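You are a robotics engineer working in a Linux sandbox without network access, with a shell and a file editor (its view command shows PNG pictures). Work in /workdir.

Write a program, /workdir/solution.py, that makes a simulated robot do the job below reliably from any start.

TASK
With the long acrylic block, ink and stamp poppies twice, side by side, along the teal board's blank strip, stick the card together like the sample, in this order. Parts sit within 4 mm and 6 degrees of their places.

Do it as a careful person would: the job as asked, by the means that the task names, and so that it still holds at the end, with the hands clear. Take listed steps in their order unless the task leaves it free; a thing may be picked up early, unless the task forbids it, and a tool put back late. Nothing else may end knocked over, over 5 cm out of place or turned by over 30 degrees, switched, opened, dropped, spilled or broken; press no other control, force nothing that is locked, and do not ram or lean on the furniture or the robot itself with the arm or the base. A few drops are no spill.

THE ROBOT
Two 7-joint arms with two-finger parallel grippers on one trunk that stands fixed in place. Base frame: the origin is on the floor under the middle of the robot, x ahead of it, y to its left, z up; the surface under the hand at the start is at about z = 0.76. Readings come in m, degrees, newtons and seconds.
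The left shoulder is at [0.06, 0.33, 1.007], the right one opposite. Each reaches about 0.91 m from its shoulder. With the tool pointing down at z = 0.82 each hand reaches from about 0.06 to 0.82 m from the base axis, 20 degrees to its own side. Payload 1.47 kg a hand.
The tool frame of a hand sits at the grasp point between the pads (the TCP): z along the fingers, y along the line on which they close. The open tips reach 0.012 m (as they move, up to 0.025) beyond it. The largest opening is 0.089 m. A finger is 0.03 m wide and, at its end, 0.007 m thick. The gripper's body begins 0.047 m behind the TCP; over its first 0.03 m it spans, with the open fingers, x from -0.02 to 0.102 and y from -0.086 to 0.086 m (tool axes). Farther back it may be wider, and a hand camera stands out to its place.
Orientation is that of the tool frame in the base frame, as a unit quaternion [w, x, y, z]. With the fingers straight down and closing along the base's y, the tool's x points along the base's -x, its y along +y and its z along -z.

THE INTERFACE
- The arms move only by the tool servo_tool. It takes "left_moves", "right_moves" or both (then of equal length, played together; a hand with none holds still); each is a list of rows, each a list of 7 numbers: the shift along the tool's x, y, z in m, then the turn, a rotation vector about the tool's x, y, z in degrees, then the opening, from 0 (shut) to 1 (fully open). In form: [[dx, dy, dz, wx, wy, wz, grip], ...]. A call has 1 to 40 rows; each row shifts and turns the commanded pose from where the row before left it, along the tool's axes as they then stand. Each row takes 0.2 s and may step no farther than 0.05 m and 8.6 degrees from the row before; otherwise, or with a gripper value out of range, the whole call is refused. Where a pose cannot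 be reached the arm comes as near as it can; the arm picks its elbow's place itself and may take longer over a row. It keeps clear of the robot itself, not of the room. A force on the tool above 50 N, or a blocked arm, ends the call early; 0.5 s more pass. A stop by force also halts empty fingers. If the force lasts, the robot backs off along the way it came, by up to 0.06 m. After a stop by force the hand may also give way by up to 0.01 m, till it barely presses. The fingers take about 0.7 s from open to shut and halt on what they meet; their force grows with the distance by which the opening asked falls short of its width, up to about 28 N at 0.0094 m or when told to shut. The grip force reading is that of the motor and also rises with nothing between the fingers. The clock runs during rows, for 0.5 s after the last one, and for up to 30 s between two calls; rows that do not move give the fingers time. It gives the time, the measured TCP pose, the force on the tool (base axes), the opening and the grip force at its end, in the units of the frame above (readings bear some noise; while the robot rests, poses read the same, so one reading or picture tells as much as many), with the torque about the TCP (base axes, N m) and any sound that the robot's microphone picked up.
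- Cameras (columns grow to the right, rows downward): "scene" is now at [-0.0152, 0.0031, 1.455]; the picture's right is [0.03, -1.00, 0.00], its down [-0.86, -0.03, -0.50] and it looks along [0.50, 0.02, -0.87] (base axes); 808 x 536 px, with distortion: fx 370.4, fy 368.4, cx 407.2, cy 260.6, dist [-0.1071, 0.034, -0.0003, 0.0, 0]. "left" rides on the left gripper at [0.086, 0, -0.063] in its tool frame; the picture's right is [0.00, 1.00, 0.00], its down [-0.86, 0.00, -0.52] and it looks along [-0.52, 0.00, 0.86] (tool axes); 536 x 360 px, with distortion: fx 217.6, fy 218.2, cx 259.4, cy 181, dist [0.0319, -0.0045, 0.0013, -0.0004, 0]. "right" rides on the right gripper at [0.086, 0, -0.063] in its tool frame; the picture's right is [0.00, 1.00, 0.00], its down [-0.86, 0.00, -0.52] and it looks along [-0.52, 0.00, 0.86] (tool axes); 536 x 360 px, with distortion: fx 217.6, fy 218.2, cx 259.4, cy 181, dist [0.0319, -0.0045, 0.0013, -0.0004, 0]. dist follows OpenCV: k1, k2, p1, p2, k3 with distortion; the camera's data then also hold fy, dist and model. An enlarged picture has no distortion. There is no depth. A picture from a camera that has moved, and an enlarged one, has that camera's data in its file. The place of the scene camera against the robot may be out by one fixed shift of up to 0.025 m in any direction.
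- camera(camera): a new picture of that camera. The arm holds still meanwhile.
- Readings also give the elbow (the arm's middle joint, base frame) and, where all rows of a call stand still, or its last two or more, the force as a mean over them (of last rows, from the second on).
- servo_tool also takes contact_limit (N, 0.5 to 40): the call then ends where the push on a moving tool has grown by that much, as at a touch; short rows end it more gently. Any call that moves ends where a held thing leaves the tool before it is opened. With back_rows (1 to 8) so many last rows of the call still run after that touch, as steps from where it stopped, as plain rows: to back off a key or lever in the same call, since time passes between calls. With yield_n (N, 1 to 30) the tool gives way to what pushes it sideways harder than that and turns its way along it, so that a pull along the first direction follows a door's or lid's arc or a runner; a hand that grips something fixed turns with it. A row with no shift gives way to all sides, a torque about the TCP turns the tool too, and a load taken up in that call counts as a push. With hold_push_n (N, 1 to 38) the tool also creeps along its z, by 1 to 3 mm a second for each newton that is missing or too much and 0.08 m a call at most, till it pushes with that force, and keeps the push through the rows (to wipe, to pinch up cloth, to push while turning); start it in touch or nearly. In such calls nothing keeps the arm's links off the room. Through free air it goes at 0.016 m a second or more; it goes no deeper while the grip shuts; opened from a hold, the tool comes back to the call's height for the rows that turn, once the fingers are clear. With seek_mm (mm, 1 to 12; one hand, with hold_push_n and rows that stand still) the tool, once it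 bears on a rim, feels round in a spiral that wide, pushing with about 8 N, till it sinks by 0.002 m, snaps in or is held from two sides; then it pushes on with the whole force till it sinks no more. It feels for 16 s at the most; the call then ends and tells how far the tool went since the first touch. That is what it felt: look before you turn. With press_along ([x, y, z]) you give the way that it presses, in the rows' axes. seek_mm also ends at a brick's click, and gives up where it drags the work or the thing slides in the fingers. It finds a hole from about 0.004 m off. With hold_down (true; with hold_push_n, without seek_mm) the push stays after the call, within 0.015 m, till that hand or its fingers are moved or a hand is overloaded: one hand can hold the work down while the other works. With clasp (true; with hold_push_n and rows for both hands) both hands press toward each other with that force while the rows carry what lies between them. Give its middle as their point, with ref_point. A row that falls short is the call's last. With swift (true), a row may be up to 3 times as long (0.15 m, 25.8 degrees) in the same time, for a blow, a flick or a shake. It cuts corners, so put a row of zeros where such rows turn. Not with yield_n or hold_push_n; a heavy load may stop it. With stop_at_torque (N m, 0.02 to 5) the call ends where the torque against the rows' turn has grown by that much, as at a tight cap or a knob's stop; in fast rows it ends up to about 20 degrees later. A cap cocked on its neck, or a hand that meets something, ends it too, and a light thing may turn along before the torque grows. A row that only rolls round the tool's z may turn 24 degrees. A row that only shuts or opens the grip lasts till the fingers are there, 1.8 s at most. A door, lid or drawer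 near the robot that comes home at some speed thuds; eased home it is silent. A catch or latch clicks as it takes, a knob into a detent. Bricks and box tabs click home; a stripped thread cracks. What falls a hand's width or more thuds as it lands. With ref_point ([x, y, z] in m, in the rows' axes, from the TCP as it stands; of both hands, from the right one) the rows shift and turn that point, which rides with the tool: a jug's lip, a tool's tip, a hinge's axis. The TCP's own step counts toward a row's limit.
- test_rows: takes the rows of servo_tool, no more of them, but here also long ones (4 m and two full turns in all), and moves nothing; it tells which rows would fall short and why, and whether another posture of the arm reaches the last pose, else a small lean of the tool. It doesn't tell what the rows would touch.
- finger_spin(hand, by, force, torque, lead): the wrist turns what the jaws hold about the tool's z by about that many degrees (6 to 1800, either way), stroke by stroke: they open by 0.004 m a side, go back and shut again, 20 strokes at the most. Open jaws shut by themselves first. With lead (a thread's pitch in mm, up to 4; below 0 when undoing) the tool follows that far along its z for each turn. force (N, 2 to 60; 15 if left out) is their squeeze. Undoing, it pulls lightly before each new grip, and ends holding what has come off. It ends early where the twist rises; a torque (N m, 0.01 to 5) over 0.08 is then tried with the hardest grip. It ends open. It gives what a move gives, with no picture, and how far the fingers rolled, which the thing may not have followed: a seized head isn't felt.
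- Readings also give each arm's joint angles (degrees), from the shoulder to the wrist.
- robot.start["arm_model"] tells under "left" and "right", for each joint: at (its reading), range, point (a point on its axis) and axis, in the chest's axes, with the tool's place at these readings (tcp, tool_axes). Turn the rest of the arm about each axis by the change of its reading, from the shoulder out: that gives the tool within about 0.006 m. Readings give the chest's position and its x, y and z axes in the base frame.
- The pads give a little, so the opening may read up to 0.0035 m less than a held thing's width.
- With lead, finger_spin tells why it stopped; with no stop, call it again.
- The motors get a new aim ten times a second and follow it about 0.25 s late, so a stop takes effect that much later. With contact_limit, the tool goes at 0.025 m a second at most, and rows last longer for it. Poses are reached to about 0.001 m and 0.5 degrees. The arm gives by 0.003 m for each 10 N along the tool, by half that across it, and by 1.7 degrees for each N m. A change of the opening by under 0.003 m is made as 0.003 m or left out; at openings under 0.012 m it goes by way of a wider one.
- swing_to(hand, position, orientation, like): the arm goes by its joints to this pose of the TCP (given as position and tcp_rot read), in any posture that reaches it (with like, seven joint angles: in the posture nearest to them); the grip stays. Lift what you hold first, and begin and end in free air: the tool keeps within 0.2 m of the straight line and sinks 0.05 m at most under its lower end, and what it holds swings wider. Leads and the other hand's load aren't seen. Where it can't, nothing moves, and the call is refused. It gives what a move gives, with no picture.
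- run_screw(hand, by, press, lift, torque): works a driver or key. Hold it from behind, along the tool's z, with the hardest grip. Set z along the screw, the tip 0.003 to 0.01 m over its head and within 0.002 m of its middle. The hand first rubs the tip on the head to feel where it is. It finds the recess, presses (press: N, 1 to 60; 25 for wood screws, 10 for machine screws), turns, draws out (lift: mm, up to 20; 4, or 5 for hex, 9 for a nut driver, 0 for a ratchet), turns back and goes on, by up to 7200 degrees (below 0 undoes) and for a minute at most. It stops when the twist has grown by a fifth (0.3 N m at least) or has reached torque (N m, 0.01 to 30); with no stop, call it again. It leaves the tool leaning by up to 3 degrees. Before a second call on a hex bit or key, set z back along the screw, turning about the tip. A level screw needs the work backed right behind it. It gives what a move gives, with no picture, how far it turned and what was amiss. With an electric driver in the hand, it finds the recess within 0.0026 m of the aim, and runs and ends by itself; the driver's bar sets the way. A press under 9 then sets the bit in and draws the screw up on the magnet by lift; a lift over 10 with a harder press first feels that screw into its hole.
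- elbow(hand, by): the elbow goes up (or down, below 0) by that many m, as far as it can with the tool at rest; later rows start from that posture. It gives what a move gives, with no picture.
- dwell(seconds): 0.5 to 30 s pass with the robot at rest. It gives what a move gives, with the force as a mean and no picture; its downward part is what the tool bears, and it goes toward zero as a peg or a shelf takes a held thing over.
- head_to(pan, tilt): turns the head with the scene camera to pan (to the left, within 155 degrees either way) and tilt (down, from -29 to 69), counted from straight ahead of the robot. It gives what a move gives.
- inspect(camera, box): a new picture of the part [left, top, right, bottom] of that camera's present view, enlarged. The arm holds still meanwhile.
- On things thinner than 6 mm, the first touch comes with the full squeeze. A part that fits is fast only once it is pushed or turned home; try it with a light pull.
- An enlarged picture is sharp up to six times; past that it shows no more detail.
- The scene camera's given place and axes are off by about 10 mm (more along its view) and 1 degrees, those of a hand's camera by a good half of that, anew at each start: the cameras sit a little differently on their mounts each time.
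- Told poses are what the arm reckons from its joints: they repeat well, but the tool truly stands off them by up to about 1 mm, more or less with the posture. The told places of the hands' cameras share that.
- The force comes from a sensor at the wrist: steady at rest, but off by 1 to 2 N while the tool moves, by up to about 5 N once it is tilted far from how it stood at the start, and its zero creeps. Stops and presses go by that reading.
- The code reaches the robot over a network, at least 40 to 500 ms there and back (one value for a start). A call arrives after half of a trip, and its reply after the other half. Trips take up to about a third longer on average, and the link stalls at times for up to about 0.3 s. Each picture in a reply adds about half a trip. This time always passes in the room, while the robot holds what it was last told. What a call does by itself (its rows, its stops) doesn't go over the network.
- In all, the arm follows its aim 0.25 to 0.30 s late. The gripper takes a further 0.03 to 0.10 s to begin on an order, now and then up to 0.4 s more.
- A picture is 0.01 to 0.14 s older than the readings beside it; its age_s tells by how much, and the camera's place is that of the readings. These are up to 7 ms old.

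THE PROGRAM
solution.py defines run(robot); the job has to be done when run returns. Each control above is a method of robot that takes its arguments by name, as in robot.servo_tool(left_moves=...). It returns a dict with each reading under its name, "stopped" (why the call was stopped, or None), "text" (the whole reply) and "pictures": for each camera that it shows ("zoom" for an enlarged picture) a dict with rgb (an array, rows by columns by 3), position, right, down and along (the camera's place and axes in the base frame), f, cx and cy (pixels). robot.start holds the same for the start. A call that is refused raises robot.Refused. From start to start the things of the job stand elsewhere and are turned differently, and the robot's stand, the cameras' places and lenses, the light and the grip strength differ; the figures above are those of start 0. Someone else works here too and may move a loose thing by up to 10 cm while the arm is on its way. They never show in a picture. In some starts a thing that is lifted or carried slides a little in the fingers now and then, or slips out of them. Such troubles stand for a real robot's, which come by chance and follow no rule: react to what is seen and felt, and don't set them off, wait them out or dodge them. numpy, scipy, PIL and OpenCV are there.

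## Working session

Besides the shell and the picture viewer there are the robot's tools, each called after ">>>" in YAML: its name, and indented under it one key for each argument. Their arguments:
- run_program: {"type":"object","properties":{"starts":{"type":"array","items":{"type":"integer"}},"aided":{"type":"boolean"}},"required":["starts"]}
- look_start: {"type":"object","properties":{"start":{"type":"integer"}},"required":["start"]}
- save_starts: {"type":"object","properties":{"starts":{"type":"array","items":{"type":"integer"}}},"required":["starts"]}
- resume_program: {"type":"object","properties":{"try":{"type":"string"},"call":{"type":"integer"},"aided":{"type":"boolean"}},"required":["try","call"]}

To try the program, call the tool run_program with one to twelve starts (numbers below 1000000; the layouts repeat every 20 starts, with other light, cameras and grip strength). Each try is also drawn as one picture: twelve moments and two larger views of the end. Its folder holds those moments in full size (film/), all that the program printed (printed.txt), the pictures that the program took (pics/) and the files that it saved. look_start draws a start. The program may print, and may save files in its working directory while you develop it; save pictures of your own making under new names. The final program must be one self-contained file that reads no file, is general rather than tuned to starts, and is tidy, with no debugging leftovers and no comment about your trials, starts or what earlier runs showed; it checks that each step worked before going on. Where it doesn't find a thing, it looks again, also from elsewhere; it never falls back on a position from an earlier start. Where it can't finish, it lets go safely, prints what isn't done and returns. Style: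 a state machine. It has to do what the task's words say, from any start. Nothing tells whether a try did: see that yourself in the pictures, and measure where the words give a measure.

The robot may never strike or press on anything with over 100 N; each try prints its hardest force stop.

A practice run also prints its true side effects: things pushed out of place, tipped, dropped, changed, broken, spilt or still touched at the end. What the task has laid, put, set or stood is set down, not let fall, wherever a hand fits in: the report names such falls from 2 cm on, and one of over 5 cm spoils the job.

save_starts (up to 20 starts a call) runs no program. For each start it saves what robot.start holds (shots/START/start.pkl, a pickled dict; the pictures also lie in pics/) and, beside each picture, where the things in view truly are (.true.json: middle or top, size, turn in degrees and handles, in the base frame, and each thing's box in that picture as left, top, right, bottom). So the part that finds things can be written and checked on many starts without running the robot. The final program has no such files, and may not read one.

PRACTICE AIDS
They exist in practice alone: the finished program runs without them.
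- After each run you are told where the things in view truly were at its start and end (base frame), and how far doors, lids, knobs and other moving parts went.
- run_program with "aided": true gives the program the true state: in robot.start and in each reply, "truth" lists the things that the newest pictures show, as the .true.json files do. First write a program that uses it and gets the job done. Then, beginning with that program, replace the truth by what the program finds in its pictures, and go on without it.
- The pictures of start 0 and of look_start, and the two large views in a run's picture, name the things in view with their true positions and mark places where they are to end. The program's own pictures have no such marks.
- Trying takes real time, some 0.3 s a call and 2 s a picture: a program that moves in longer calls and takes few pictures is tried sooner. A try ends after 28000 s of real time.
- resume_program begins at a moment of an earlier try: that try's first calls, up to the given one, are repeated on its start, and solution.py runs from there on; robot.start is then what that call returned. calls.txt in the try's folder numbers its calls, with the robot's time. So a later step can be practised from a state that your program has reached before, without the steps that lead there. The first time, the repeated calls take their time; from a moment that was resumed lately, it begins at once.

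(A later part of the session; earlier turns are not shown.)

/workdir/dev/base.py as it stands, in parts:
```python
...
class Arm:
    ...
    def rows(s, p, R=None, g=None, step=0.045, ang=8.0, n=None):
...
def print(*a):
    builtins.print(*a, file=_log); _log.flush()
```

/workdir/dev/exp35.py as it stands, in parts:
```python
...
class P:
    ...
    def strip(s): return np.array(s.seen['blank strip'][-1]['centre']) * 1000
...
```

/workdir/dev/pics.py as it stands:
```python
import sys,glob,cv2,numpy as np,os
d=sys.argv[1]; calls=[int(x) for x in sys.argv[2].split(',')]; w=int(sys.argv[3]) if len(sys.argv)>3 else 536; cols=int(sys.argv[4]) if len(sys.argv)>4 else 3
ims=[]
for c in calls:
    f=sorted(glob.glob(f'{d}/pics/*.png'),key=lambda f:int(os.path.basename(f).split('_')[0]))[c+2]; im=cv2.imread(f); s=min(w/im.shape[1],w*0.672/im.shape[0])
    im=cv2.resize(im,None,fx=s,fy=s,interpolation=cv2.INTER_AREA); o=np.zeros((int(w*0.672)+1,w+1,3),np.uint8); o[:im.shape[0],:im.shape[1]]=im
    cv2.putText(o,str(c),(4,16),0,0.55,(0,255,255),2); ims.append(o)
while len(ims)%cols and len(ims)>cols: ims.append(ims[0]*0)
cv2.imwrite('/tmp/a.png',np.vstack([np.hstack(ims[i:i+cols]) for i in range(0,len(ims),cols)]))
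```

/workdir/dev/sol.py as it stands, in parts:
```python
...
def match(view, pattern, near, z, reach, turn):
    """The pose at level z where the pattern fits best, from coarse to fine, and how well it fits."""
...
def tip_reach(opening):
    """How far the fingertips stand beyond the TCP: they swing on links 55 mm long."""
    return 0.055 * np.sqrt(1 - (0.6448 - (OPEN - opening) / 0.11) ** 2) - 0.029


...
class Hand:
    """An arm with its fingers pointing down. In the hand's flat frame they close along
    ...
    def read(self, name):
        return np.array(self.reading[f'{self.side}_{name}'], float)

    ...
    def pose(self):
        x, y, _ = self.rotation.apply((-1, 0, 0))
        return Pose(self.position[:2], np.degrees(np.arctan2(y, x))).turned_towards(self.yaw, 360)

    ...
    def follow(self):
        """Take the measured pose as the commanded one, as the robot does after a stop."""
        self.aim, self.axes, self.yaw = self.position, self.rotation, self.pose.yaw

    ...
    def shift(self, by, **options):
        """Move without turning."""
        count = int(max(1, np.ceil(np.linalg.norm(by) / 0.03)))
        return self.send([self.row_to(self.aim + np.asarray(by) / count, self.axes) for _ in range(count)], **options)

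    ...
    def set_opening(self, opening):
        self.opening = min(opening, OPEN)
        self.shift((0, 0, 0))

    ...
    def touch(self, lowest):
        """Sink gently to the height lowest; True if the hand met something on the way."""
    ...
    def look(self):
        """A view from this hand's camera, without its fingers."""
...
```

View /tmp/a.png

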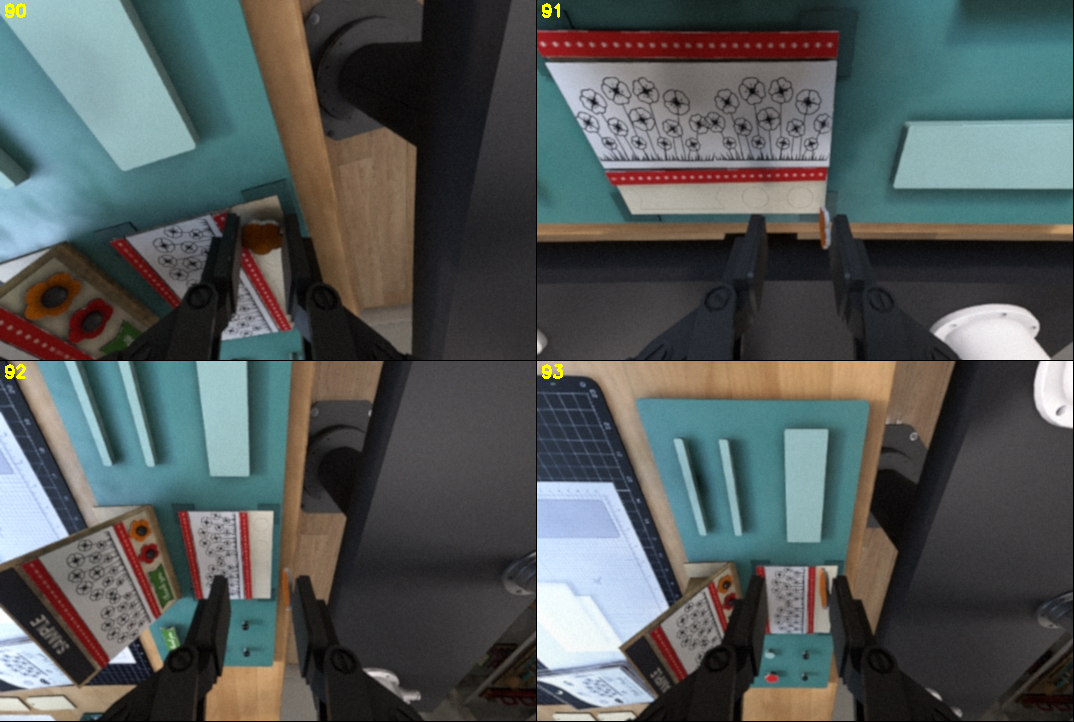

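```bash
cd /workdir/dev; cat explib.py | head -40; cat exp44.py | head -60; cat resume_parts.py | head -50; sed -n 120,200p wrap.py
```

```text
LAST = {}
def tr(r, w):
    t = [t for t in r.get('truth', []) if w in t['name']]
    if t: LAST[w] = np.array([*(round(v*1000) for v in t[0]['centre']), round(t[0].get('yaw')), round(t[0].get('tilt'))])
    return LAST[w]
out = open('exp.txt', 'w')
def log(*a): print(*a, file=out, flush=True)
def setup(robot):
    job = Job(robot); h = job.left
    h.fix, h.level, card = CAL['left']; h.card = Pose(*card)
    h.yaw = 80; h.follow()
    t = card_parts(h.card, h, h)[4]; job.to_do = [t]
    r = robot.camera(camera='left')
    for w in ('red paper', 'orange paper', 'cream', 'strip'): tr(r, w)
    return job, h
def beside(h, name, d):
    h.rise_to(0.806)
    xy = tr(h.reading, name)[:2] * MM - np.array(d) * 29.5 * MM + (0.001, 0)
    z = CARD_Z + tip_reach(0)
    if h.opening: h.set_opening(0)
    h.move((Pose(xy, 90), 0.806)); h.settle(Pose(xy, 90), z + 4 * MM)
    if h.touch(z + 0.7 * MM): log('   landed', h.position)
def strength(h, name, d, most=16, step=0.4):
    d = np.array(d, float); p0 = tr(h.reading, name) - tr(h.reading, 'cream')
    beside(h, name, d); F = []
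    h.shift(lift(d * 1.5 * MM, 0))
    for k in range(16):
        h.shift(lift(d * step * MM, 0)); F.append(round(float(-h.push[:2] @ d), 1))
        moved = tr(h.reading, name) - tr(h.reading, 'cream') - p0
        if F[-1] > most or moved[:2] @ d >= 3 or F[-1] < max(F) - 2.5: break
    h.shift(lift(-d * 4 * MM, 0)); h.shift((0, 0, 0.008))
    log('   side', F, 'moved', tr(h.reading, name) - tr(h.reading, 'cream') - p0, 'card', tr(h.reading, 'cream'))
def press(job, h, name, force, seconds, rocking=False):
    xy = tr(h.reading, name)[:2] * MM
    h.move((Pose(xy, 90), 0.806)); job.feel(h, xy, CARD_Z + PAPER); peak = []
    send = h.send
    def s2(rows, **k):
        r = send(rows, **k); peak.append(round(float(h.push[2]), 1)); return r
    h.send = s2; h.press(force, seconds, rocking); del h.send

out = open('exp.txt', 'w')
def log(*a): print(*a, file=out, flush=True)
def run(robot):
    h = Hand(robot, 'right'); h.opening = 0.0; h.yaw = 180; h.follow()
    log('start', robot.start['text'][:900])
    r = h.dab(7.0); log('dab', r, h.reading['text'][:1200])
    T = robot.camera(camera='scene').get('truth', [])
    log([(t['name'][:9], [round(v * 1000) for v in t['centre']], round(t['yaw']), t.get('tilt')) for t in T if t['name'][:6] in ('sample', 'teal l', 'red do', 'cream ')])

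# ---- resume at the lower border with forced errors
ERRS = {'lower border': (2.6, 0, 0), 'upper border': (3, 3, 2.5), 'orange poppy': (3, 0, 0), 'red poppy': (-2, 3.5, 0), 'banner': (-2, 4, -3),
        "orange poppy's centre": (4, 1, 0), "red poppy's centre": (-2, -4, 0)}
def _survey(j):
    for h in (j.left, j.right):
        h.fix, h.level, card = CAL[h.side]; h.card = Pose(*card); h.yaw = 90 * h.sign; h.follow()
    j.left.parked = True
    j.parts = card_parts(j.right.card, j.left, j.right); j.strip = j.parts[0]
    for p in j.parts: p.pose = p.hand.card * p.stand
    s = j.strip; s.pose, s.base, s.stuck = j.right.card * s.place * spot(*STRIP_ERR), CARD_Z, True
    j.block = Thing('acrylic block', j.right, label_pattern(), BLOCK_OUTLINE, 360, Pose(), TABLE_Z)
    j.to_do = j.parts[1:]; j.prints = 2; j.calibrated = True
    return State.FIND
Job.survey = _survey
_aim = Job.aim_for
Job.aim_for = lambda j, p: _aim(j, p) * spot(*ERRS[p.name]) if p.held is not None else _aim(j, p)
# side-push test of every bond at the end
def _finish(j, _f=Job.finish):
    h = j.left
    def truth(): return sorted((t['name'][:12], round(t['centre'][0]*1000), round(t['centre'][1]*1000)) for t in j.robot.camera(camera='scene')['truth'] if 'poppy' in t['name'] and 'stamp' not in t['name'] or 'cream' in t['name'] or 'banner' in t['name'])
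    for p in (j.parts[6], j.parts[7], j.parts[5], j.parts[3], j.parts[4]):
        j.to_do = [p]; a = truth()
        start = p.pose.at((0, 0)) + rot2(h.card.yaw) @ (-(p.width / 2 + 10 * MM), 0)
        h.rise_to(0.82); h.move((Pose(start, h.yaw), 0.82)); j.poise(h, start); h.touch(p.base + 0.8 * MM + tip_reach(0)); F = []
        for k in range(12):
            h.shift((0.6 * MM, 0, 0)); F.append(round(float(-h.push[0]), 1))
            if F[-1] > 4: break
        h.shift((-3 * MM, 0, 0)); h.rise_to(0.82); _L('BOND', p.name, F, [(x, y) for x, y in zip(a, truth()) if x != y])
    j.to_do = []
    return _f(j)
Job.finish = _finish
        if p.slack >= 40: start, d = pose.xy + R @ (-3 * MM * (p.slack > 40), 87 * MM), -R[:, 1]
        else: start, d = pose.xy + R @ (-(p.width / 2 + 8.5 * MM), 0), R[:, 0]
        h.rise_to(0.815); h.move((Pose(start, h.yaw), 0.815)); a = rel(p)
        h.settle(Pose(start, h.yaw), p.base + p.thickness + 4 * MM + tip_reach(0)); hit = h.touch(p.base + 1.2 * MM + tip_reach(0)); F = []
        h.shift(lift(1.5 * MM * d, 0))
        for k in range(18 * (not hit)):
            h.shift(lift(0.35 * MM * d, 0)); F.append(round(float(-h.push[:2] @ d), 1))
            if F[-1] > 0.8: break
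        h.shift(lift(-3 * MM * d, 0)); h.rise_to(0.815); b = rel(p)
        out.append(f"{p.name[:3]}{'C' if p.beneath else ''} {'HIT' if hit else 'ok' if F[-1] > 0.8 else 'FREE'} {len(F)} {max(F, default=0)} d{np.linalg.norm(b - a):.0f}")
    j.to_do = []; _L('BONDS', ' | '.join(out)); h.park()
BOND_TEST = False
_final0 = _final
def _final(job, robot):
    _final0(job, robot)
    if BOND_TEST and 'truth' in robot.start: _bonds(job)
if hasattr(Job, 'card_stays'):
    _cs = Job.card_stays
    def _c2(j, part, rise):
        global match
        m, qs = match, []
        def spy(*a):
            r = _match(*a); qs.append(round(r[1], 2)); return r
        match = spy
        try: r = _cs(j, part, rise)
        finally: match = m
        if qs:
            T = j.robot._r.camera(camera=part.hand.side).get('truth', [])
            _L(f'STAYS {r} rise {rise*1000:.0f} {qs}', [(t['name'][:5], round(t['centre'][2]*1000), round(t['tilt'])) for t in T if t['name'] in ('cream card base', 'blank strip')])
        return r
    Job.card_stays = _c2
if hasattr(Job, 'press_stamp'):
    _ps = Job.press_stamp
    def _p2(j, force, seconds):
        global match
        m, qs = match, []
        def spy(*a):
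            r = _match(*a); qs.append(round(r[1], 2)); return r
        match = spy
        try: r = _ps(j, force, seconds)
        finally: match = m
        _L(f'PEEL {r} {qs}')
        return r
    Job.press_stamp = _p2

_ft = fit_tilted
def fit_tilted(views, pattern, near, z):
    r = _ft(views, pattern, near, z); _L(f'TILT {r[0]} z {r[1]*1000:.1f} tilt {_r1(r[2])} q {r[3]:.2f} from {near} {z*1000:.1f}'); return r
```

```bash
cd /workdir; python3 - <<'E'
import glob,re
n=0; rows=[]
for f in sorted(glob.glob('runs/*/log.txt')):
    L=open(f).read().split('\n')
    cur=None
    for i,l in enumerate(L):
        if l.startswith('LAY '): cur=l
        elif l[:1].isupper(): cur=None if not l.startswith('LAY') else cur
        if cur and l.startswith('   open'):
            n+=1
            for k in L[max(i-3,0):i+4]:
                m=re.match(r'\s+true (.*): \((.*)\)',k)
                if m and any(w in m[1] for w in ('poppy','banner','border','strip')):
                    v=[int(x) for x in m[2].split(',')]
                    if v[4]>=5: rows.append((f,cur,k.strip()))
print(n)
for r in rows: print(r)
E
```

```text
864
('runs/038_start0/log.txt', 'LAY orange poppy call 383 t 511.9 cpu 32', 'true orange paper poppy: (256, 9, 775, -93, 6)')
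('runs/038_start0/log.txt', 'LAY red poppy call 424 t 566.0 cpu 34', 'true red paper poppy: (254, 40, 775, -92, 6)')
('runs/038_start0/log.txt', "LAY orange poppy's centre call 508 t 673.0 cpu 37", 'true orange paper poppy: (257, 9, 775, -93, 7)')
('runs/038_start0/log.txt', "LAY orange poppy's centre call 508 t 673.0 cpu 37", 'true black poppy centre: (255, 9, 779, -94, 7)')
('runs/038_start12/log.txt', 'LAY orange poppy call 395 t 606.4 cpu 33', 'true orange paper poppy: (256, 8, 775, -90, 6)')
('runs/038_start12/log.txt', 'LAY red poppy call 438 t 676.9 cpu 35', 'true red paper poppy: (255, 39, 775, -89, 6)')
('runs/038_start12/log.txt', 'LAY banner call 476 t 733.8 cpu 37', 'true green banner: (258, 92, 775, -90, 7)')
('runs/038_start12/log.txt', "LAY orange poppy's centre call 519 t 796.5 cpu 38", 'true black poppy centre: (257, 7, 779, -90, 6)')
('runs/038_start2/log.txt', 'LAY orange poppy call 381 t 452.3 cpu 35', 'true orange paper poppy: (259, -92, 775, -91, 6)')
('runs/038_start2/log.txt', 'LAY red poppy call 427 t 510.4 cpu 36', 'true red paper poppy: (257, -61, 775, -91, 6)')
('runs/038_start2/log.txt', "LAY orange poppy's centre call 512 t 604.4 cpu 39", 'true orange paper poppy: (260, -92, 775, -91, 6)')
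('runs/038_start2/log.txt', "LAY orange poppy's centre call 512 t 604.4 cpu 39", 'true black poppy centre: (261, -93, 779, -91, 6)')
('runs/038_start2/log.txt', "LAY red poppy's centre call 578 t 671.4 cpu 42", 'true black poppy centre: (259, -62, 779, -91, 6)')
('runs/038_start2/log.txt', "LAY red poppy's centre call 599 t 693.4 cpu 42", 'true black poppy centre: (256, -62, 778, -91, 6)')
('runs/038_start3/log.txt', 'LAY orange poppy call 408 t 545.9 cpu 33', 'true orange paper poppy: (408, 108, 775, -91, 6)')
('runs/038_start3/log.txt', 'LAY red poppy call 457 t 614.5 cpu 34', 'true red paper poppy: (406, 140, 775, -90, 6)')
('runs/038_start3/log.txt', "LAY orange poppy's centre call 552 t 745.4 cpu 38", 'true black poppy centre: (408, 107, 779, -91, 6)')
('runs/038_start3/log.txt', "LAY red poppy's centre call 594 t 794.0 cpu 39", 'true red paper poppy: (407, 138, 775, -90, 6)')
('runs/038_start3/log.txt', "LAY red poppy's centre call 594 t 794.0 cpu 39", 'true black poppy centre: (408, 137, 779, -93, 6)')
('runs/038_start3/log.txt', "LAY red poppy's centre call 594 t 794.0 cpu 39", 'true black poppy centre: (407, 107, 779, -91, 6)')
('runs/038_start3/log.txt', "LAY red poppy's centre call 618 t 822.0 cpu 40", 'true black poppy centre: (406, 107, 779, -91, 6)')
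('runs/038_start3/log.txt', "LAY red poppy's centre call 636 t 841.5 cpu 41", 'true orange paper poppy: (406, 108, 775, -91, 6)')
('runs/038_start3/log.txt', "LAY red poppy's centre call 636 t 841.5 cpu 41", 'true red paper poppy: (408, 139, 775, -89, 6)')
('runs/038_start3/log.txt', "LAY red poppy's centre call 636 t 841.5 cpu 41", 'true black poppy centre: (409, 138, 779, -95, 6)')
('runs/038_start3/log.txt', "LAY red poppy's centre call 636 t 841.5 cpu 41", 'true black poppy centre: (406, 107, 779, -91, 6)')
('runs/038_start3/log.txt', "LAY red poppy's centre call 659 t 871.2 cpu 42", 'true black poppy centre: (405, 107, 779, -91, 6)')
('runs/044_start12/log.txt', 'LAY orange poppy call 170 t 672.3 cpu 9', 'true orange paper poppy: (257, 8, 775, -91, 6)')
('runs/052_start12/log.txt', "LAY red poppy's centre call 534 t 1220.6 cpu 25", 'true black poppy centre: (253, 35, 780, -85, 25)')
('runs/052_start12/log.txt', "LAY red poppy's centre call 534 t 1220.6 cpu 25", 'true black poppy centre: (257, 34, 805, -90, 89)')
('runs/052_start12/log.txt', "LAY red poppy's centre call 534 t 1220.6 cpu 25", 'true black poppy centre: (260, 34, 805, -90, 89)')
('runs/053_start12/log.txt', 'LAY orange poppy call 231 t 736.8 cpu 16', 'true orange paper poppy: (258, 9, 775, -91, 6)')
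('runs/070_start47/log.txt', 'LAY orange poppy call 403 t 521.1 cpu 43', 'true orange paper poppy: (304, 9, 775, -90, 6)')
('runs/071_start3/log.txt', 'LAY strip call 65 t 104.6 cpu 8', 'true blank strip: (464, 37, 779, -90, 10)')
('runs/071_start3/log.txt', 'LAY strip call 65 t 104.6 cpu 8', 'true blank strip: (464, 37, 779, -90, 10)')
('runs/071_start3/log.txt', 'LAY lower border call 388 t 787.1 cpu 200', 'true red dotted border: (464, 109, 781, -88, 12)')
('runs/071_start3/log.txt', 'LAY lower border call 388 t 787.1 cpu 200', 'true red dotted border: (464, 109, 781, -88, 12)')
('runs/071_start3/log.txt', 'LAY upper border call 615 t 1174.5 cpu 251', 'true red dotted border: (481, -13, 779, -90, 7)')
('runs/071_start3/log.txt', 'LAY upper border call 615 t 1174.5 cpu 251', 'true red dotted border: (481, -13, 779, -90, 7)')
('runs/071_start3/log.txt', 'LAY orange poppy call 789 t 1493.5 cpu 293', 'true orange paper poppy: (462, 237, 773, -92, 5)')
('runs/071_start3/log.txt', 'LAY orange poppy call 789 t 1493.5 cpu 293', 'true orange paper poppy: (462, 237, 773, -92, 5)')
('runs/071_start7/log.txt', 'LAY strip call 62 t 88.1 cpu 8', 'true blank strip: (362, -45, 779, -91, 11)')
('runs/071_start7/log.txt', 'LAY strip call 62 t 88.1 cpu 8', 'true blank strip: (362, -45, 779, -91, 11)')
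('runs/071_start7/log.txt', 'LAY lower border call 324 t 589.3 cpu 142', 'true red dotted border: (384, -113, 777, -89, 10)')
('runs/071_start7/log.txt', 'LAY lower border call 324 t 589.3 cpu 142', 'true red dotted border: (384, -113, 777, -89, 10)')
('runs/071_start7/log.txt', 'LAY upper border call 482 t 841.5 cpu 185', 'true red dotted border: (362, 37, 780, -89, 12)')
('runs/071_start7/log.txt', 'LAY upper border call 482 t 841.5 cpu 185', 'true red dotted border: (363, 37, 780, -89, 12)')
('runs/071_start7/log.txt', 'LAY upper border call 482 t 841.5 cpu 185', 'true red dotted border: (362, 37, 780, -89, 12)')
('runs/071_start7/log.txt', 'LAY upper border call 482 t 841.5 cpu 185', 'true red dotted border: (363, 37, 780, -89, 12)')
('runs/071_start7/log.txt', 'LAY upper border call 508 t 876.9 cpu 190', 'true red dotted border: (390, 57, 775, -91, 16)')
('runs/075_start11/log.txt', 'LAY strip call 215 t 241.4 cpu 27', 'true blank strip: (316, 16, 779, -90, 10)')
('runs/075_start11/log.txt', 'LAY strip call 215 t 241.4 cpu 27', 'true blank strip: (316, 16, 779, -90, 10)')
('runs/075_start11/log.txt', 'LAY strip call 282 t 335.4 cpu 50', 'true blank strip: (309, 161, 778, -91, 9)')
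('runs/075_start3/log.txt', 'LAY strip call 260 t 369.4 cpu 37', 'true blank strip: (464, 45, 779, -89, 11)')
('runs/075_start3/log.txt', 'LAY strip call 260 t 369.4 cpu 37', 'true blank strip: (464, 45, 779, -89, 11)')
('runs/075_start3/log.txt', 'LAY strip call 304 t 435.0 cpu 53', 'true blank strip: (459, 163, 780, -91, 10)')
('runs/075_start3/log.txt', 'LAY upper border call 593 t 951.2 cpu 114', 'true red dotted border: (494, 156, 780, -92, 5)')
('runs/075_start3/log.txt', 'LAY orange poppy call 716 t 1130.2 cpu 121', 'true black poppy centre: (423, 82, 779, 46, 18)')
('runs/075_start3/log.txt', 'LAY orange poppy call 716 t 1130.2 cpu 121', 'true black poppy centre: (422, 82, 805, 46, 17)')
('runs/075_start3/log.txt', 'LAY orange poppy call 716 t 1130.2 cpu 121', 'true black poppy centre: (424, 81, 803, 50, 20)')
('runs/075_start3/log.txt', 'LAY red poppy call 758 t 1185.9 cpu 122', 'true red paper poppy: (435, 132, 784, -113, 42)')
('runs/075_start3/log.txt', 'LAY red poppy call 758 t 1185.9 cpu 122', 'true red paper poppy: (427, 132, 790, -74, 87)')
('runs/075_start3/log.txt', 'LAY red poppy call 758 t 1185.9 cpu 122', 'true red paper poppy: (432, 134, 791, -74, 87)')
('runs/075_start3/log.txt', 'LAY red poppy call 758 t 1185.9 cpu 122', 'true red paper poppy: (427, 132, 790, -74, 87)')
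('runs/075_start3/log.txt', 'LAY red poppy call 758 t 1185.9 cpu 122', 'true red paper poppy: (432, 134, 791, -74, 87)')
('runs/075_start3/log.txt', 'LAY banner call 936 t 1379.0 cpu 138', 'true red paper poppy: (428, 195, 797, 90, 89)')
('runs/075_start3/log.txt', 'LAY banner call 936 t 1379.0 cpu 138', 'true red paper poppy: (427, 194, 787, 102, 105)')
('runs/075_start3/log.txt', 'LAY banner call 936 t 1379.0 cpu 138', 'true red paper poppy: (421, 204, 794, 110, 102)')
('runs/075_start3/log.txt', 'LAY banner call 936 t 1379.0 cpu 138', 'true red paper poppy: (416, 206, 794, 124, 97)')
('runs/075_start3/log.txt', 'LAY banner call 936 t 1379.0 cpu 138', 'true red paper poppy: (421, 204, 794, 110, 102)')
('runs/075_start3/log.txt', 'LAY banner call 936 t 1379.0 cpu 138', 'true red paper poppy: (416, 206, 794, 124, 97)')
('runs/075_start3/log.txt', "LAY orange poppy's centre call 1015 t 1485.7 cpu 146", 'true black poppy centre: (403, 108, 778, -12, 5)')
('runs/075_start5/log.txt', 'LAY banner call 652 t 817.5 cpu 73', 'true green banner: (465, 192, 775, -89, 5)')
('runs/075_start5/log.txt', 'LAY banner call 652 t 817.5 cpu 73', 'true green banner: (465, 192, 775, -89, 5)')
('runs/077_start1/log.txt', 'LAY lower border call 335 t 374.9 cpu 42', 'true blank strip: (217, -138, 769, -91, 23)')
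('runs/077_start1/log.txt', 'LAY lower border call 335 t 374.9 cpu 42', 'true blank strip: (216, -138, 769, -91, 23)')
('runs/077_start1/log.txt', 'LAY upper border call 569 t 739.4 cpu 108', 'true red dotted border: (319, -145, 772, -90, 180)')
('runs/077_start1/log.txt', 'LAY upper border call 569 t 739.4 cpu 108', 'true red dotted border: (319, -145, 772, -90, 180)')
('runs/077_start1/log.txt', 'LAY orange poppy call 826 t 1112.8 cpu 191', 'true orange paper poppy: (188, -190, 745, -85, 180)')
('runs/077_start1/log.txt', 'LAY orange poppy call 826 t 1112.8 cpu 191', 'true orange paper poppy: (188, -190, 745, -85, 180)')
('runs/077_start13/log.txt', "LAY orange poppy's centre call 2052 t 3167.5 cpu 740", 'true black poppy centre: (371, -74, 773, -111, 180)')
('runs/077_start13/log.txt', "LAY orange poppy's centre call 2052 t 3167.5 cpu 740", 'true black poppy centre: (371, -74, 773, -111, 180)')
('runs/077_start18/log.txt', 'LAY orange poppy call 628 t 752.5 cpu 74', 'true orange paper poppy: (445, -42, 776, -93, 9)')
('runs/077_start18/log.txt', 'LAY orange poppy call 628 t 752.5 cpu 74', 'true orange paper poppy: (445, -42, 776, -93, 9)')
('runs/077_start18/log.txt', 'LAY banner call 1656 t 2096.0 cpu 173', 'true red paper poppy: (511, 175, 772, 76, 180)')
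('runs/077_start18/log.txt', 'LAY banner call 1656 t 2096.0 cpu 173', 'true green banner: (455, 41, 775, -91, 8)')
('runs/077_start18/log.txt', 'LAY banner call 1656 t 2096.0 cpu 173', 'true red paper poppy: (511, 175, 772, 76, 180)')
('runs/077_start18/log.txt', 'LAY banner call 1656 t 2096.0 cpu 173', 'true green banner: (455, 41, 775, -91, 8)')
('runs/077_start6/log.txt', "LAY orange poppy's centre call 1081 t 1407.1 cpu 98", 'true black poppy centre: (292, -43, 781, -92, 18)')
('runs/077_start6/log.txt', "LAY orange poppy's centre call 1081 t 1407.1 cpu 98", 'true black poppy centre: (292, -43, 781, -92, 18)')
('runs/077_start6/log.txt', "LAY orange poppy's centre call 1107 t 1435.0 cpu 100", 'true black poppy centre: (259, -43, 779, -89, 156)')
('runs/077_start6/log.txt', "LAY orange poppy's centre call 1107 t 1435.0 cpu 100", 'true blank strip: (287, 19, 793, -91, 32)')
('runs/077_start6/log.txt', "LAY orange poppy's centre call 1107 t 1435.0 cpu 100", 'true red dotted border: (292, 7, 793, -91, 32)')
('runs/077_start6/log.txt', "LAY orange poppy's centre call 1107 t 1435.0 cpu 100", 'true green banner: (271, 43, 806, -89, 32)')
('runs/089_start67/log.txt', "LAY red poppy's centre call 571 t 903.0 cpu 48", 'true black poppy centre: (298, 37, 779, -117, 179)')
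('runs/089_start67/log.txt', "LAY red poppy's centre call 571 t 903.0 cpu 48", 'true black poppy centre: (298, 38, 777, -116, 180)')
('runs/089_start67/log.txt', "LAY red poppy's centre call 649 t 1011.0 cpu 52", 'true black poppy centre: (299, 39, 779, -136, 180)')
('runs/089_start67/log.txt', "LAY red poppy's centre call 649 t 1011.0 cpu 52", 'true black poppy centre: (299, 37, 777, -136, 180)')
('runs/091_start12/log.txt', 'LAY upper border call 439 t 703.7 cpu 68', 'true red dotted border: (274, 61, 775, -90, 15)')
('runs/091_start15/log.txt', 'LAY strip call 260 t 286.1 cpu 38', 'true blank strip: (314, -104, 779, -89, 13)')
('runs/091_start15/log.txt', 'LAY strip call 260 t 286.1 cpu 38', 'true blank strip: (314, -104, 779, -89, 13)')
('runs/091_start15/log.txt', 'LAY lower border call 448 t 526.9 cpu 114', 'true red dotted border: (315, -6, 779, -89, 12)')
('runs/091_start15/log.txt', 'LAY lower border call 448 t 526.9 cpu 114', 'true red dotted border: (315, -6, 779, -89, 12)')
('runs/091_start15/log.txt', 'LAY lower border call 472 t 557.9 cpu 119', 'true red dotted border: (275, 59, 783, -90, 6)')
('runs/091_start16/log.txt', 'LAY lower border call 406 t 645.4 cpu 89', 'true red dotted border: (413, -21, 781, -89, 14)')
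('runs/091_start16/log.txt', 'LAY lower border call 406 t 645.4 cpu 89', 'true red dotted border: (413, -21, 781, -89, 14)')
('runs/091_start16/log.txt', 'LAY upper border call 479 t 755.8 cpu 99', 'true red dotted border: (411, -99, 782, -90, 10)')
('runs/091_start16/log.txt', 'LAY upper border call 479 t 755.8 cpu 99', 'true red dotted border: (411, -99, 782, -90, 10)')
('runs/091_start2/log.txt', 'LAY strip call 212 t 253.1 cpu 28', 'true blank strip: (315, -199, 778, -90, 12)')
('runs/091_start2/log.txt', 'LAY strip call 212 t 253.1 cpu 28', 'true blank strip: (315, -199, 778, -90, 12)')
('runs/091_start2/log.txt', 'LAY upper border call 462 t 652.5 cpu 102', 'true red dotted border: (334, -213, 777, -90, 12)')
('runs/091_start2/log.txt', 'LAY upper border call 462 t 652.5 cpu 102', 'true red dotted border: (334, -213, 777, -90, 12)')
('runs/091_start2/log.txt', 'LAY upper border call 486 t 684.9 cpu 107', 'true red dotted border: (344, -40, 775, -91, 10)')
('runs/091_start4/log.txt', 'LAY strip call 227 t 317.4 cpu 30', 'true blank strip: (316, 7, 779, -89, 10)')
('runs/091_start4/log.txt', 'LAY strip call 227 t 317.4 cpu 30', 'true blank strip: (316, 7, 779, -89, 10)')
('runs/091_start9/log.txt', 'LAY orange poppy call 695 t 810.5 cpu 82', 'true orange paper poppy: (315, 233, 776, -95, 19)')
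('runs/091_start9/log.txt', 'LAY orange poppy call 695 t 810.5 cpu 82', 'true orange paper poppy: (315, 233, 776, -95, 19)')
('runs/091_start9/log.txt', 'LAY orange poppy call 789 t 922.0 cpu 90', 'true orange paper poppy: (254, 110, 778, -95, 12)')
('runs/091_start9/log.txt', 'LAY banner call 908 t 1058.3 cpu 95', 'true green banner: (315, 237, 775, -90, 6)')
('runs/091_start9/log.txt', 'LAY banner call 908 t 1058.3 cpu 95', 'true green banner: (315, 237, 775, -90, 6)')
('runs/091_start9/log.txt', 'LAY banner call 935 t 1089.3 cpu 99', 'true green banner: (255, 191, 781, -90, 5)')
('runs/092_start10/log.txt', 'LAY strip call 206 t 234.2 cpu 27', 'true blank strip: (335, -147, 780, -91, 5)')
('runs/092_start10/log.txt', 'LAY strip call 206 t 234.2 cpu 27', 'true blank strip: (335, -147, 780, -91, 5)')
('runs/092_start16/log.txt', 'LAY strip call 219 t 299.3 cpu 27', 'true blank strip: (386, -44, 780, -91, 5)')
('runs/092_start16/log.txt', 'LAY strip call 219 t 299.3 cpu 27', 'true blank strip: (386, -44, 780, -91, 5)')
('runs/092_start16/log.txt', 'LAY strip call 243 t 333.5 cpu 34', 'true blank strip: (410, 60, 781, -91, 5)')
('runs/092_start3/log.txt', 'LAY strip call 304 t 415.1 cpu 35', 'true blank strip: (437, 59, 779, -89, 5)')
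('runs/092_start3/log.txt', 'LAY strip call 304 t 415.1 cpu 35', 'true blank strip: (437, 59, 779, -89, 5)')
('runs/092_start3/log.txt', 'LAY strip call 329 t 449.6 cpu 42', 'true blank strip: (460, 160, 780, -89, 5)')
('runs/099_start110/log.txt', 'LAY orange poppy call 416 t 506.2 cpu 63', 'true orange paper poppy: (300, -88, 777, -78, 17)')
('runs/099_start110/log.txt', 'LAY orange poppy call 416 t 506.2 cpu 63', 'true orange paper poppy: (291, -82, 795, -104, 85)')
('runs/099_start110/log.txt', 'LAY orange poppy call 416 t 506.2 cpu 63', 'true orange paper poppy: (292, -82, 905, -106, 86)')
('runs/099_start118/log.txt', "LAY red poppy's centre call 557 t 737.7 cpu 53", 'true black poppy centre: (404, -8, 780, -44, 27)')
```

```bash
cd /workdir/dev; cat > exp50.py <<'E'

out = open('exp.txt', 'w')
def log(*a): print(*a, file=out, flush=True)
def tr(h, w='orange paper'):
    T = [t for t in h.reading.get('truth', []) if w in t['name']]
    return [(*(round(v * 1000) for v in t['centre']), round(t['yaw']), round(t['tilt'])) for t in T], np.round(h.position * 1000, 1).tolist(), h.read('force').tolist()
def run(robot):
    h = Hand(robot, 'left'); h.yaw = 160; h.follow(); h.opening = 0.020
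    log('start', h.pose.yaw, tr(h), h.read('finger_gap'))
    h.set_opening(0.032); log('open', tr(h))
    h.look()
    h.reading = robot.dwell(seconds=2); h.shift((0, 0, 0)); log('wait', tr(h))
    for o in (0.038, 0.044, 0.05):
        h.set_opening(o); log('open', o, tr(h))
    h.look()
    for k in range(8):
        h.shift((0, 0, 0.004)); log('rise', tr(h))
    h.look()
E
cat sol.py exp50.py > ../solution.py
```

```text
(no output)
```

>>> resume_program:
  try: "099_start110"
  call: 426
  aided: true

```text
start 110: the program ran to its end; ended at 529 s after 17 calls; force stops 0; side effects: pc orange is still touched; picture: runs/100_start110/film.png
truly, at the start (base frame, m): long acrylic block middle [0.539, -0.444, 0.772], turned 21.0 degrees; blank strip middle [0.337, -0.212, 0.78], turned -90.0 degrees; red dotted border middle [0.415, -0.212, 0.78], turned -90.0 degrees; red dotted border middle [0.457, -0.212, 0.78], turned -90.0 degrees; green banner middle [0.453, 0.12, 0.78], turned -90.0 degrees; red paper poppy middle [0.393, 0.158, 0.78], turned -90.0 degrees; orange paper poppy middle [0.393, 0.086, 0.78], turned -90.0 degrees; black poppy centre middle [0.329, 0.158, 0.781], turned -90.0 degrees; black poppy centre middle [0.329, 0.086, 0.781], turned -90.0 degrees; sample card easel middle [0.454, -0.04, 0.831], turned -90.0 degrees; teal layout board middle [0.385, -0.04, 0.769], turned -90.0 degrees; cream card base middle [0.345, -0.04, 0.772], turned -90.0 degrees; black ink pad middle [0.403, -0.387, 0.769], turned -2.0 degrees; grid paper middle [0.686, -0.002, 0.763], its own corners [[0.547, 0.214, 0.763], [0.546, -0.218, 0.763], [0.825, -0.219, 0.763], [0.826, 0.213, 0.763]], 100% lying open; folded white card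 base middle [0.704, 0.022, 0.764], its own corners [[0.653, 0.092, 0.765], [0.653, -0.048, 0.765], [0.653, -0.048, 0.764], [0.653, 0.092, 0.764]], 52% lying open; white card strip middle [0.702, -0.005, 0.765], its own corners [[0.675, 0.066, 0.766], [0.672, -0.074, 0.765], [0.729, -0.075, 0.765], [0.732, 0.064, 0.766]], 100% lying open
truly, at the end (base frame, m): long acrylic block middle [0.541, -0.444, 0.772], turned 21.0 degrees; blank strip middle [0.357, -0.04, 0.774], turned -90.0 degrees; red dotted border middle [0.321, -0.039, 0.774], turned -89.0 degrees; red dotted border middle [0.392, -0.04, 0.774], turned -90.0 degrees; green banner middle [0.452, 0.12, 0.78], turned -90.0 degrees; red paper poppy middle [0.392, 0.158, 0.78], turned -90.0 degrees; orange paper poppy middle [0.283, -0.079, 0.801], turned -105.0 degrees; black poppy centre middle [0.328, 0.158, 0.781], turned -90.0 degrees; black poppy centre middle [0.328, 0.086, 0.781], turned -90.0 degrees; cream card base middle [0.343, -0.04, 0.772], turned -90.0 degrees; teal layout board middle [0.383, -0.04, 0.769], turned -90.0 degrees; sample card easel middle [0.458, -0.042, 0.831], turned -87.0 degrees; black ink pad middle [0.406, -0.384, 0.769], turned -2.0 degrees; stamp cleaner spray trigger middle [0.548, -0.72, 0.94], turned to -0.0 degrees (shut 0.0, open 20.0); poppy field cling stamp middle [0.541, -0.444, 0.762], turned -159.0 degrees; grid paper middle [0.686, -0.002, 0.763], its own corners [[0.547, 0.214, 0.763], [0.546, -0.218, 0.763], [0.825, -0.219, 0.763], [0.826, 0.213, 0.763]], 100% lying open
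truly, parts that move: plate of the stamping platform turns from 0 (shut) to 108 (open) degrees: -0.2 at the start, -0.2 to -0.2 on the way, -0.2 at the end; stamp cleaner spray trigger turns from 0 (shut) to 20 (open) degrees: -0 at the start, -0 to -0 on the way, -0 at the end
```

```bash
cd /workdir; cat $(ls -d runs/1* | tail -1)/exp.txt; cp dev/cand_v96.py solution.py
```

```text
start 71.19477002550742 ([(303, -92, 780, -91, 0)], [302.4, -91.3, 800.8], [-0.1, 0.1, -0.3]) 0.024
open ([(300, -88, 777, -78, 17)], [302.4, -91.3, 800.9], [-0.4, -0.1, -0.1])
wait ([(300, -87, 777, -77, 17)], [302.4, -91.3, 800.8], [-0.4, -0.1, -0.1])
open 0.038 ([(298, -82, 777, -58, 18)], [302.4, -91.3, 800.8], [-0.2, -0.1, -0.2])
open 0.044 ([(295, -81, 778, -58, 19)], [302.4, -91.3, 800.8], [-0.4, 0.0, -0.2])
open 0.05 ([(292, -81, 778, -59, 21)], [302.4, -91.3, 800.8], [-0.3, 0.1, -0.1])
rise ([(292, -81, 780, -62, 31)], [302.6, -91.4, 804.8], [0.0, -0.3, -0.5])
rise ([(291, -81, 782, -67, 42)], [303.2, -92.1, 808.6], [0.0, -0.3, -0.4])
rise ([(289, -81, 783, -76, 56)], [302.8, -91.8, 812.7], [-0.2, -0.4, -0.3])
rise ([(283, -79, 785, -105, 86)], [302.9, -91.7, 817.1], [0.1, -0.3, 0.0])
rise ([(283, -79, 789, -105, 86)], [302.5, -91.3, 820.8], [-0.5, -0.1, -0.7])
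rise ([(283, -79, 793, -105, 86)], [303.2, -91.2, 824.5], [0.0, -0.1, -0.3])
rise ([(283, -79, 796, -105, 86)], [302.9, -91.9, 827.9], [-0.4, -0.4, -0.2])
rise ([(283, -79, 801, -105, 86)], [302.8, -91.4, 832.8], [-0.4, -0.1, -0.3])
```

```bash
cd /workdir; for s in 110 111 112 113 114 115 116 117 118 119 67 72; do echo "== $s"; grep -E "^[A-Z]|true sample card easel|true teal" runs/099_start$s/log.txt | grep -v -E "^(PEEL|TILT|STAYS)" | awk '/^[A-Z]/{st=$0; next} {print substr(st,1,44) " ->" $0}' | sed 's/ \+true//; s/sample card //; s/ layout board//' | tail -n +3 | cut -c1-110; done
```

```text
== 110
PICK lower border call 271 t 335.8 cpu 53 -> teal: (384, -40, 769, -90, 0)
PICK lower border call 271 t 335.8 cpu 53 -> easel: (453, -40, 831, -90, 0)
PICK upper border call 341 t 418.3 cpu 58 -> easel: (452, -40, 831, -90, 0)
PICK upper border call 341 t 418.3 cpu 58 -> teal: (383, -40, 769, -90, 0)
NUDGE upper border call 366 t 447.8 cpu 59 -> easel: (455, -42, 831, -89, 0)
NUDGE upper border call 366 t 447.8 cpu 59 -> easel: (458, -42, 831, -87, 0)
== 111
PICK lower border call 249 t 316.3 cpu 34 -> teal: (334, 160, 769, -90, 0)
PICK lower border call 249 t 316.3 cpu 34 -> easel: (403, 160, 831, -90, 0)
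PICK orange poppy call 348 t 456.9 cpu 42 -> easel: (402, 160, 831, -90, 0)
PICK red poppy call 388 t 511.6 cpu 43 -> teal: (333, 160, 769, -90, 0)
PICK orange poppy's centre call 462 t 604.8  -> teal: (332, 160, 769, -90, 0)
PICK orange poppy's centre call 462 t 604.8  -> easel: (401, 160, 831, -90, 0)
PICK red poppy's centre call 501 t 647.0 cpu -> easel: (400, 160, 831, -90, 0)
== 112
== 113
PICK lower border call 269 t 381.4 cpu 36 -> easel: (453, -40, 831, -90, 0)
PICK upper border call 375 t 534.5 cpu 44 -> teal: (384, -40, 769, -90, 0)
PICK orange poppy's centre call 545 t 785.9  -> easel: (452, -40, 831, -90, 0)
PICK red poppy's centre call 578 t 830.0 cpu -> teal: (383, -40, 769, -90, 0)
== 114
== 115
PICK lower border call 247 t 315.4 cpu 33 -> easel: (403, 60, 831, -90, 0)
PICK upper border call 298 t 387.3 cpu 37 -> teal: (334, 60, 769, -90, 0)
PICK orange poppy call 348 t 461.1 cpu 41 -> easel: (402, 60, 831, -90, 0)
PICK red poppy call 385 t 515.2 cpu 43 -> teal: (333, 60, 769, -90, 0)
PICK orange poppy's centre call 475 t 638.2  -> easel: (401, 60, 831, -90, 0)
PICK red poppy's centre call 515 t 684.6 cpu -> teal: (332, 60, 769, -90, 0)
== 116
PICK lower border call 267 t 328.3 cpu 33 -> easel: (503, 60, 831, -90, 0)
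PICK upper border call 318 t 400.8 cpu 38 -> teal: (434, 60, 769, -90, 0)
PICK orange poppy call 368 t 470.4 cpu 42 -> easel: (502, 60, 831, -90, 0)
PICK red poppy call 408 t 524.2 cpu 43 -> teal: (433, 60, 769, -90, 0)
PICK banner call 458 t 587.9 cpu 45 -> easel: (501, 60, 831, -90, 0)
PICK orange poppy's centre call 497 t 636.4  -> teal: (432, 60, 769, -90, 0)
PICK red poppy's centre call 535 t 678.8 cpu -> easel: (500, 60, 831, -90, 0)
== 117
PICK lower border call 309 t 399.1 cpu 60 -> easel: (503, 10, 831, -90, 0)
PICK upper border call 362 t 471.3 cpu 64 -> teal: (434, 10, 769, -90, 0)
PICK orange poppy's centre call 553 t 720.4  -> easel: (502, 10, 831, -90, 0)
PICK red poppy's centre call 593 t 765.4 cpu -> teal: (433, 10, 769, -90, 0)
== 118
PICK orange poppy's centre call 490 t 659.2  -> teal: (484, 10, 769, -90, 0)
PICK orange poppy's centre call 490 t 659.2  -> easel: (553, 10, 831, -90, 0)
== 119
PICK upper border call 351 t 478.1 cpu 43 -> easel: (453, 10, 831, -90, 0)
PICK upper border call 351 t 478.1 cpu 43 -> teal: (384, 10, 769, -90, 0)
PICK banner call 488 t 678.0 cpu 50 -> easel: (452, 10, 831, -90, 0)
PICK orange poppy's centre call 525 t 729.2  -> teal: (383, 10, 769, -90, 0)
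== 67
PICK lower border call 285 t 462.7 cpu 41 -> easel: (453, 60, 831, -90, 0)
PICK lower border call 285 t 462.7 cpu 41 -> teal: (384, 60, 769, -90, 0)
PICK upper border call 339 t 554.0 cpu 45 -> easel: (452, 60, 831, -90, 0)
PICK orange poppy call 392 t 651.4 cpu 49 -> teal: (383, 60, 769, -90, 0)
PICK red poppy call 429 t 715.5 cpu 51 -> easel: (451, 60, 831, -90, 0)
PICK orange poppy's centre call 506 t 835.6  -> teal: (382, 60, 769, -90, 0)
PICK red poppy's centre call 541 t 888.2 cpu -> teal: (381, 60, 769, -90, 0)
PICK red poppy's centre call 541 t 888.2 cpu -> easel: (450, 60, 831, -90, 0)
== 72
PICK red poppy's centre call 539 t 701.7 cpu -> teal: (334, 60, 769, -90, 0)
PICK red poppy's centre call 539 t 701.7 cpu -> easel: (403, 60, 831, -90, 0)
```

```bash
cd /workdir; n=$(grep -n "^LAY upper border" runs/099_start110/log.txt | head -1 | cut -d: -f1); sed -n "$n,+52p" runs/099_start110/log.txt | cut -c1-170; grep -c "^NUDGE" runs/099_*/log.txt; python3 dev/pics.py runs/100_start110 1,2,3 536 3
```

```text
LAY upper border call 350 t 426.3 cpu 58
      true red dotted border: (385, -41, 795, -90, 0)
      true red dotted border: (393, -39, 795, -90, 0)
      true red dotted border: (392, -39, 787, -90, 0)
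   pic 78 call 354
   cardfit (342.7,-40.1,-0.0) rel (-0.5,-0.4,-0.2)
   aim (49.3,0.0,0.5)
      true red dotted border: (394, -40, 787, -90, 0)
      true red dotted border: (322, -39, 774, -89, 0)
      true red dotted border: (393, -40, 787, -90, 0)
      true red dotted border: (393, -41, 787, -89, 0)
      true red dotted border: (393, -40, 786, -89, 0)
      true red dotted border: (394, -40, 787, -90, 1)
   settle off [0.5, -0.3, 0.1] yaw -0.4 n 359 j7 129.7
      true red dotted border: (394, -40, 783, -90, 1)
   touch False at [393.5, -40.4, 802.3] tip 776.4 low 801.9 F [0.2, -0.1, 0.1]
      true red dotted border: (394, -40, 774, -90, 0)
   open 18.0 gap 18.0 gf 0.2 at [393.4, -40.4, 802.3] F [-0.1, 0.1, 0.0]
      true red dotted border: (322, -39, 774, -89, 0)
FIND upper border call 362 t 439.0 cpu 58
   pic 79 call 366
   see upper border (393.2,-40.0,0.5) q 0.97 near (392.3,-40.0,0.1) base 772.6 card (50.5,0.2,0.5)
   cardfit (342.6,-39.7,-0.2) rel (-0.1,0.4,-0.2)
   LAID upper border pressed False err (3.1,-0.1,0.7) gap 2.9
NUDGE upper border call 366 t 447.8 cpu 59
   aim (49.2,0.0,0.5)
   open 0.0 gap 0.0 gf 21.7 at [392.3, -20.0, 830.4] F [-0.4, -0.1, 0.1]
      true sample card easel: (455, -42, 831, -89, 0)
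   settle off [-0.1, 0.5, -0.4] yaw -0.1 n 371 j7 -57.1
      true sample card easel: (458, -42, 831, -87, 0)
   touch False at [408.8, -87.7, 798.5] tip 773.2 low 798.7 F [-0.1, -0.1, 0.1]
      true red dotted border: (393, -40, 774, -90, 0)
   sweep [-5.5, -0.0, 0.0] stop False at [61.3, -47.8] z 773.6 F [-0.2, -0.1, 0.0]
FIND upper border call 375 t 456.5 cpu 59
   pic 80 call 378
   see upper border (391.6,-40.2,-0.2) q 0.96 near (392.5,-39.9,0.5) base 772.6 card (49.0,-0.3,0.0)
   cardfit (342.1,-40.8,-0.2) rel (-0.5,-1.0,-0.0)
   LAID upper border pressed False err (2.0,0.7,0.0) gap 1.6
PRESS upper border call 378 t 460.1 cpu 60
   open 0.0 gap 0.0 gf 22.2 at [392.3, -20.5, 830.1] F [-0.4, 0.2, 0.3]
   settle off [-0.4, 0.3, 0.1] yaw -0.2 n 383 j7 -46.6
   pic 81 call 385
   dab True tip 780.9 'clock: 471.2\nleft_position: [0.3503, 0.4993, 1.0802]\nleft_tcp_rot: [0.001, 0.707, -0.707, 0.001]\nleft_force: [0.2, -0.2, -0.3]\nleft_ft_torque: 
   pic 82 call 387
   lift 775.0 q 0.96
   lift 778.0 q 0.67
   lift 779.5 q 0.47
   lift 781.0 q 0.39
   pic 83 call 389
   see upper border (392.5,-29.7,-0.1) q 0.79 near (391.6,-40.2,-0.2) base 772.6 card (50.3,11.2,0.1)
   see upper border None q 0.22 near (391.6,-40.2,-0.2) base 802.4
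   settle off [-0.1, -0.1, -0.3] yaw -0.3 n 392 j7 -53.6
   pic 84 call 394
runs/099_start110/log.txt:1
runs/099_start111/log.txt:0
runs/099_start112/log.txt:0
runs/099_start113/log.txt:5
runs/099_start114/log.txt:0
runs/099_start115/log.txt:0
runs/099_start116/log.txt:0
runs/099_start117/log.txt:0
runs/099_start118/log.txt:0
runs/099_start119/log.txt:1
runs/099_start67/log.txt:0
runs/099_start72/log.txt:0Traceback (most recent call last):
  File "/workdir/dev/pics.py", line 5, in <module>
    f=sorted(glob.glob(f'{d}/pics/*.png'),key=lambda f:int(os.path.basename(f).split('_')[0]))[c+2]; im=cv2.imread(f); s=min(w/im.shape[1],w*0.672/im.shape[0])
      ~~~~~~~~~~~~~~~~~~~~~~~~~~~~~~~~~~~~~~~~~~~~~~~~~~~~~~~~~~~~~~~~~~~~~~~~~~~~~~~~~~~~~~~~^^^^^
IndexError: list index out of range
```

View /tmp/a.png

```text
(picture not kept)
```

```bash
cd /workdir; ls runs/100_start110/pics; python3 - <<'E'
import cv2,glob,numpy as np
fs=sorted(glob.glob('runs/100_start110/pics/*left.png'))[-3:]
ims=[cv2.resize(cv2.imread(f)[150:330,170:350],None,fx=2.6,fy=2.6,interpolation=cv2.INTER_CUBIC) for f in fs]
cv2.imwrite('/tmp/a.png',np.hstack(ims))
E
```

```text
473_left.json
473_left.png
479_left.json
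479_left.png
489_left.json
489_left.png
```

View /tmp/a.png

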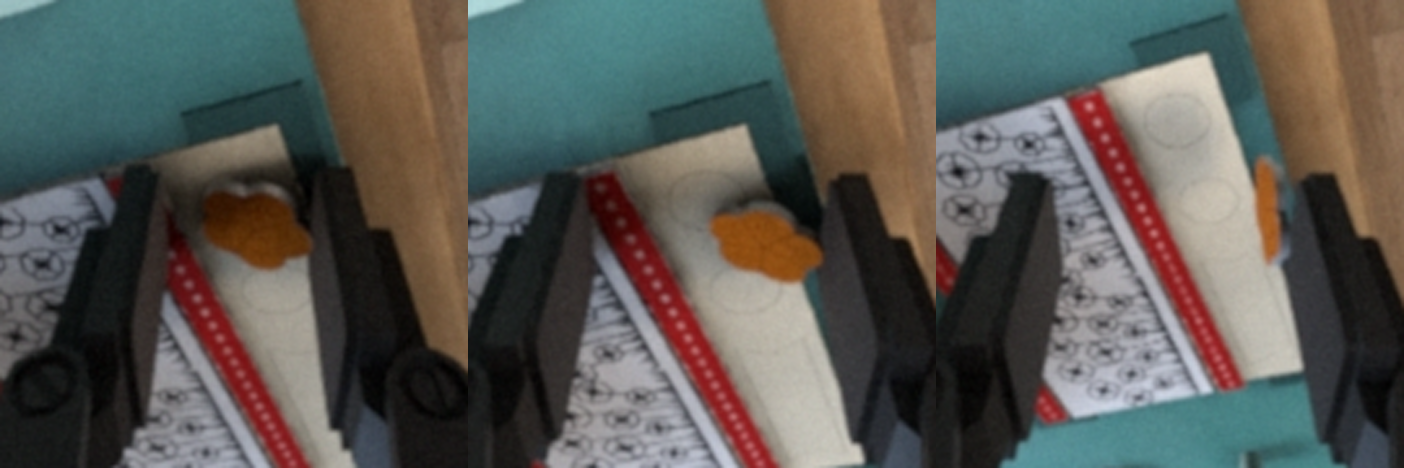

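```bash
cd /workdir/dev; cat > exp51.py <<'E'

out = open('exp.txt', 'w')
def log(*a): print(*a, file=out, flush=True)
def tr(h, w='orange paper'):
    T = [t for t in h.reading.get('truth', []) if w in t['name']]
    return [(*(round(v * 1000) for v in t['centre']), round(t['yaw']), round(t['tilt'])) for t in T], np.round(h.position * 1000, 1).tolist(), h.read('force').tolist()
def run(robot):
    h = Hand(robot, 'left'); h.level = -0.001; h.yaw = 71; h.follow(); h.opening = 0.020
    h.set_opening(0.032); log('open', tr(h))
    h.shift((0, 0, 0.008)); log('rise', tr(h)); h.look()
    for o in (0.026, 0.019, 0.0125):
        h.set_opening(o); log('close', o, tr(h))
    h.look()
    for z in (0.781, 0.779, 0.777, 0.776):
        r = h.touch(z + tip_reach(h.opening)); log('lower', z, r, tr(h))
    h.look()
    for k in range(3):
        h.shift((0, 0, 0.008)); log('rise', tr(h))
    h.look()
E
cat sol.py exp51.py > ../solution.py
```

```text
(no output)
```

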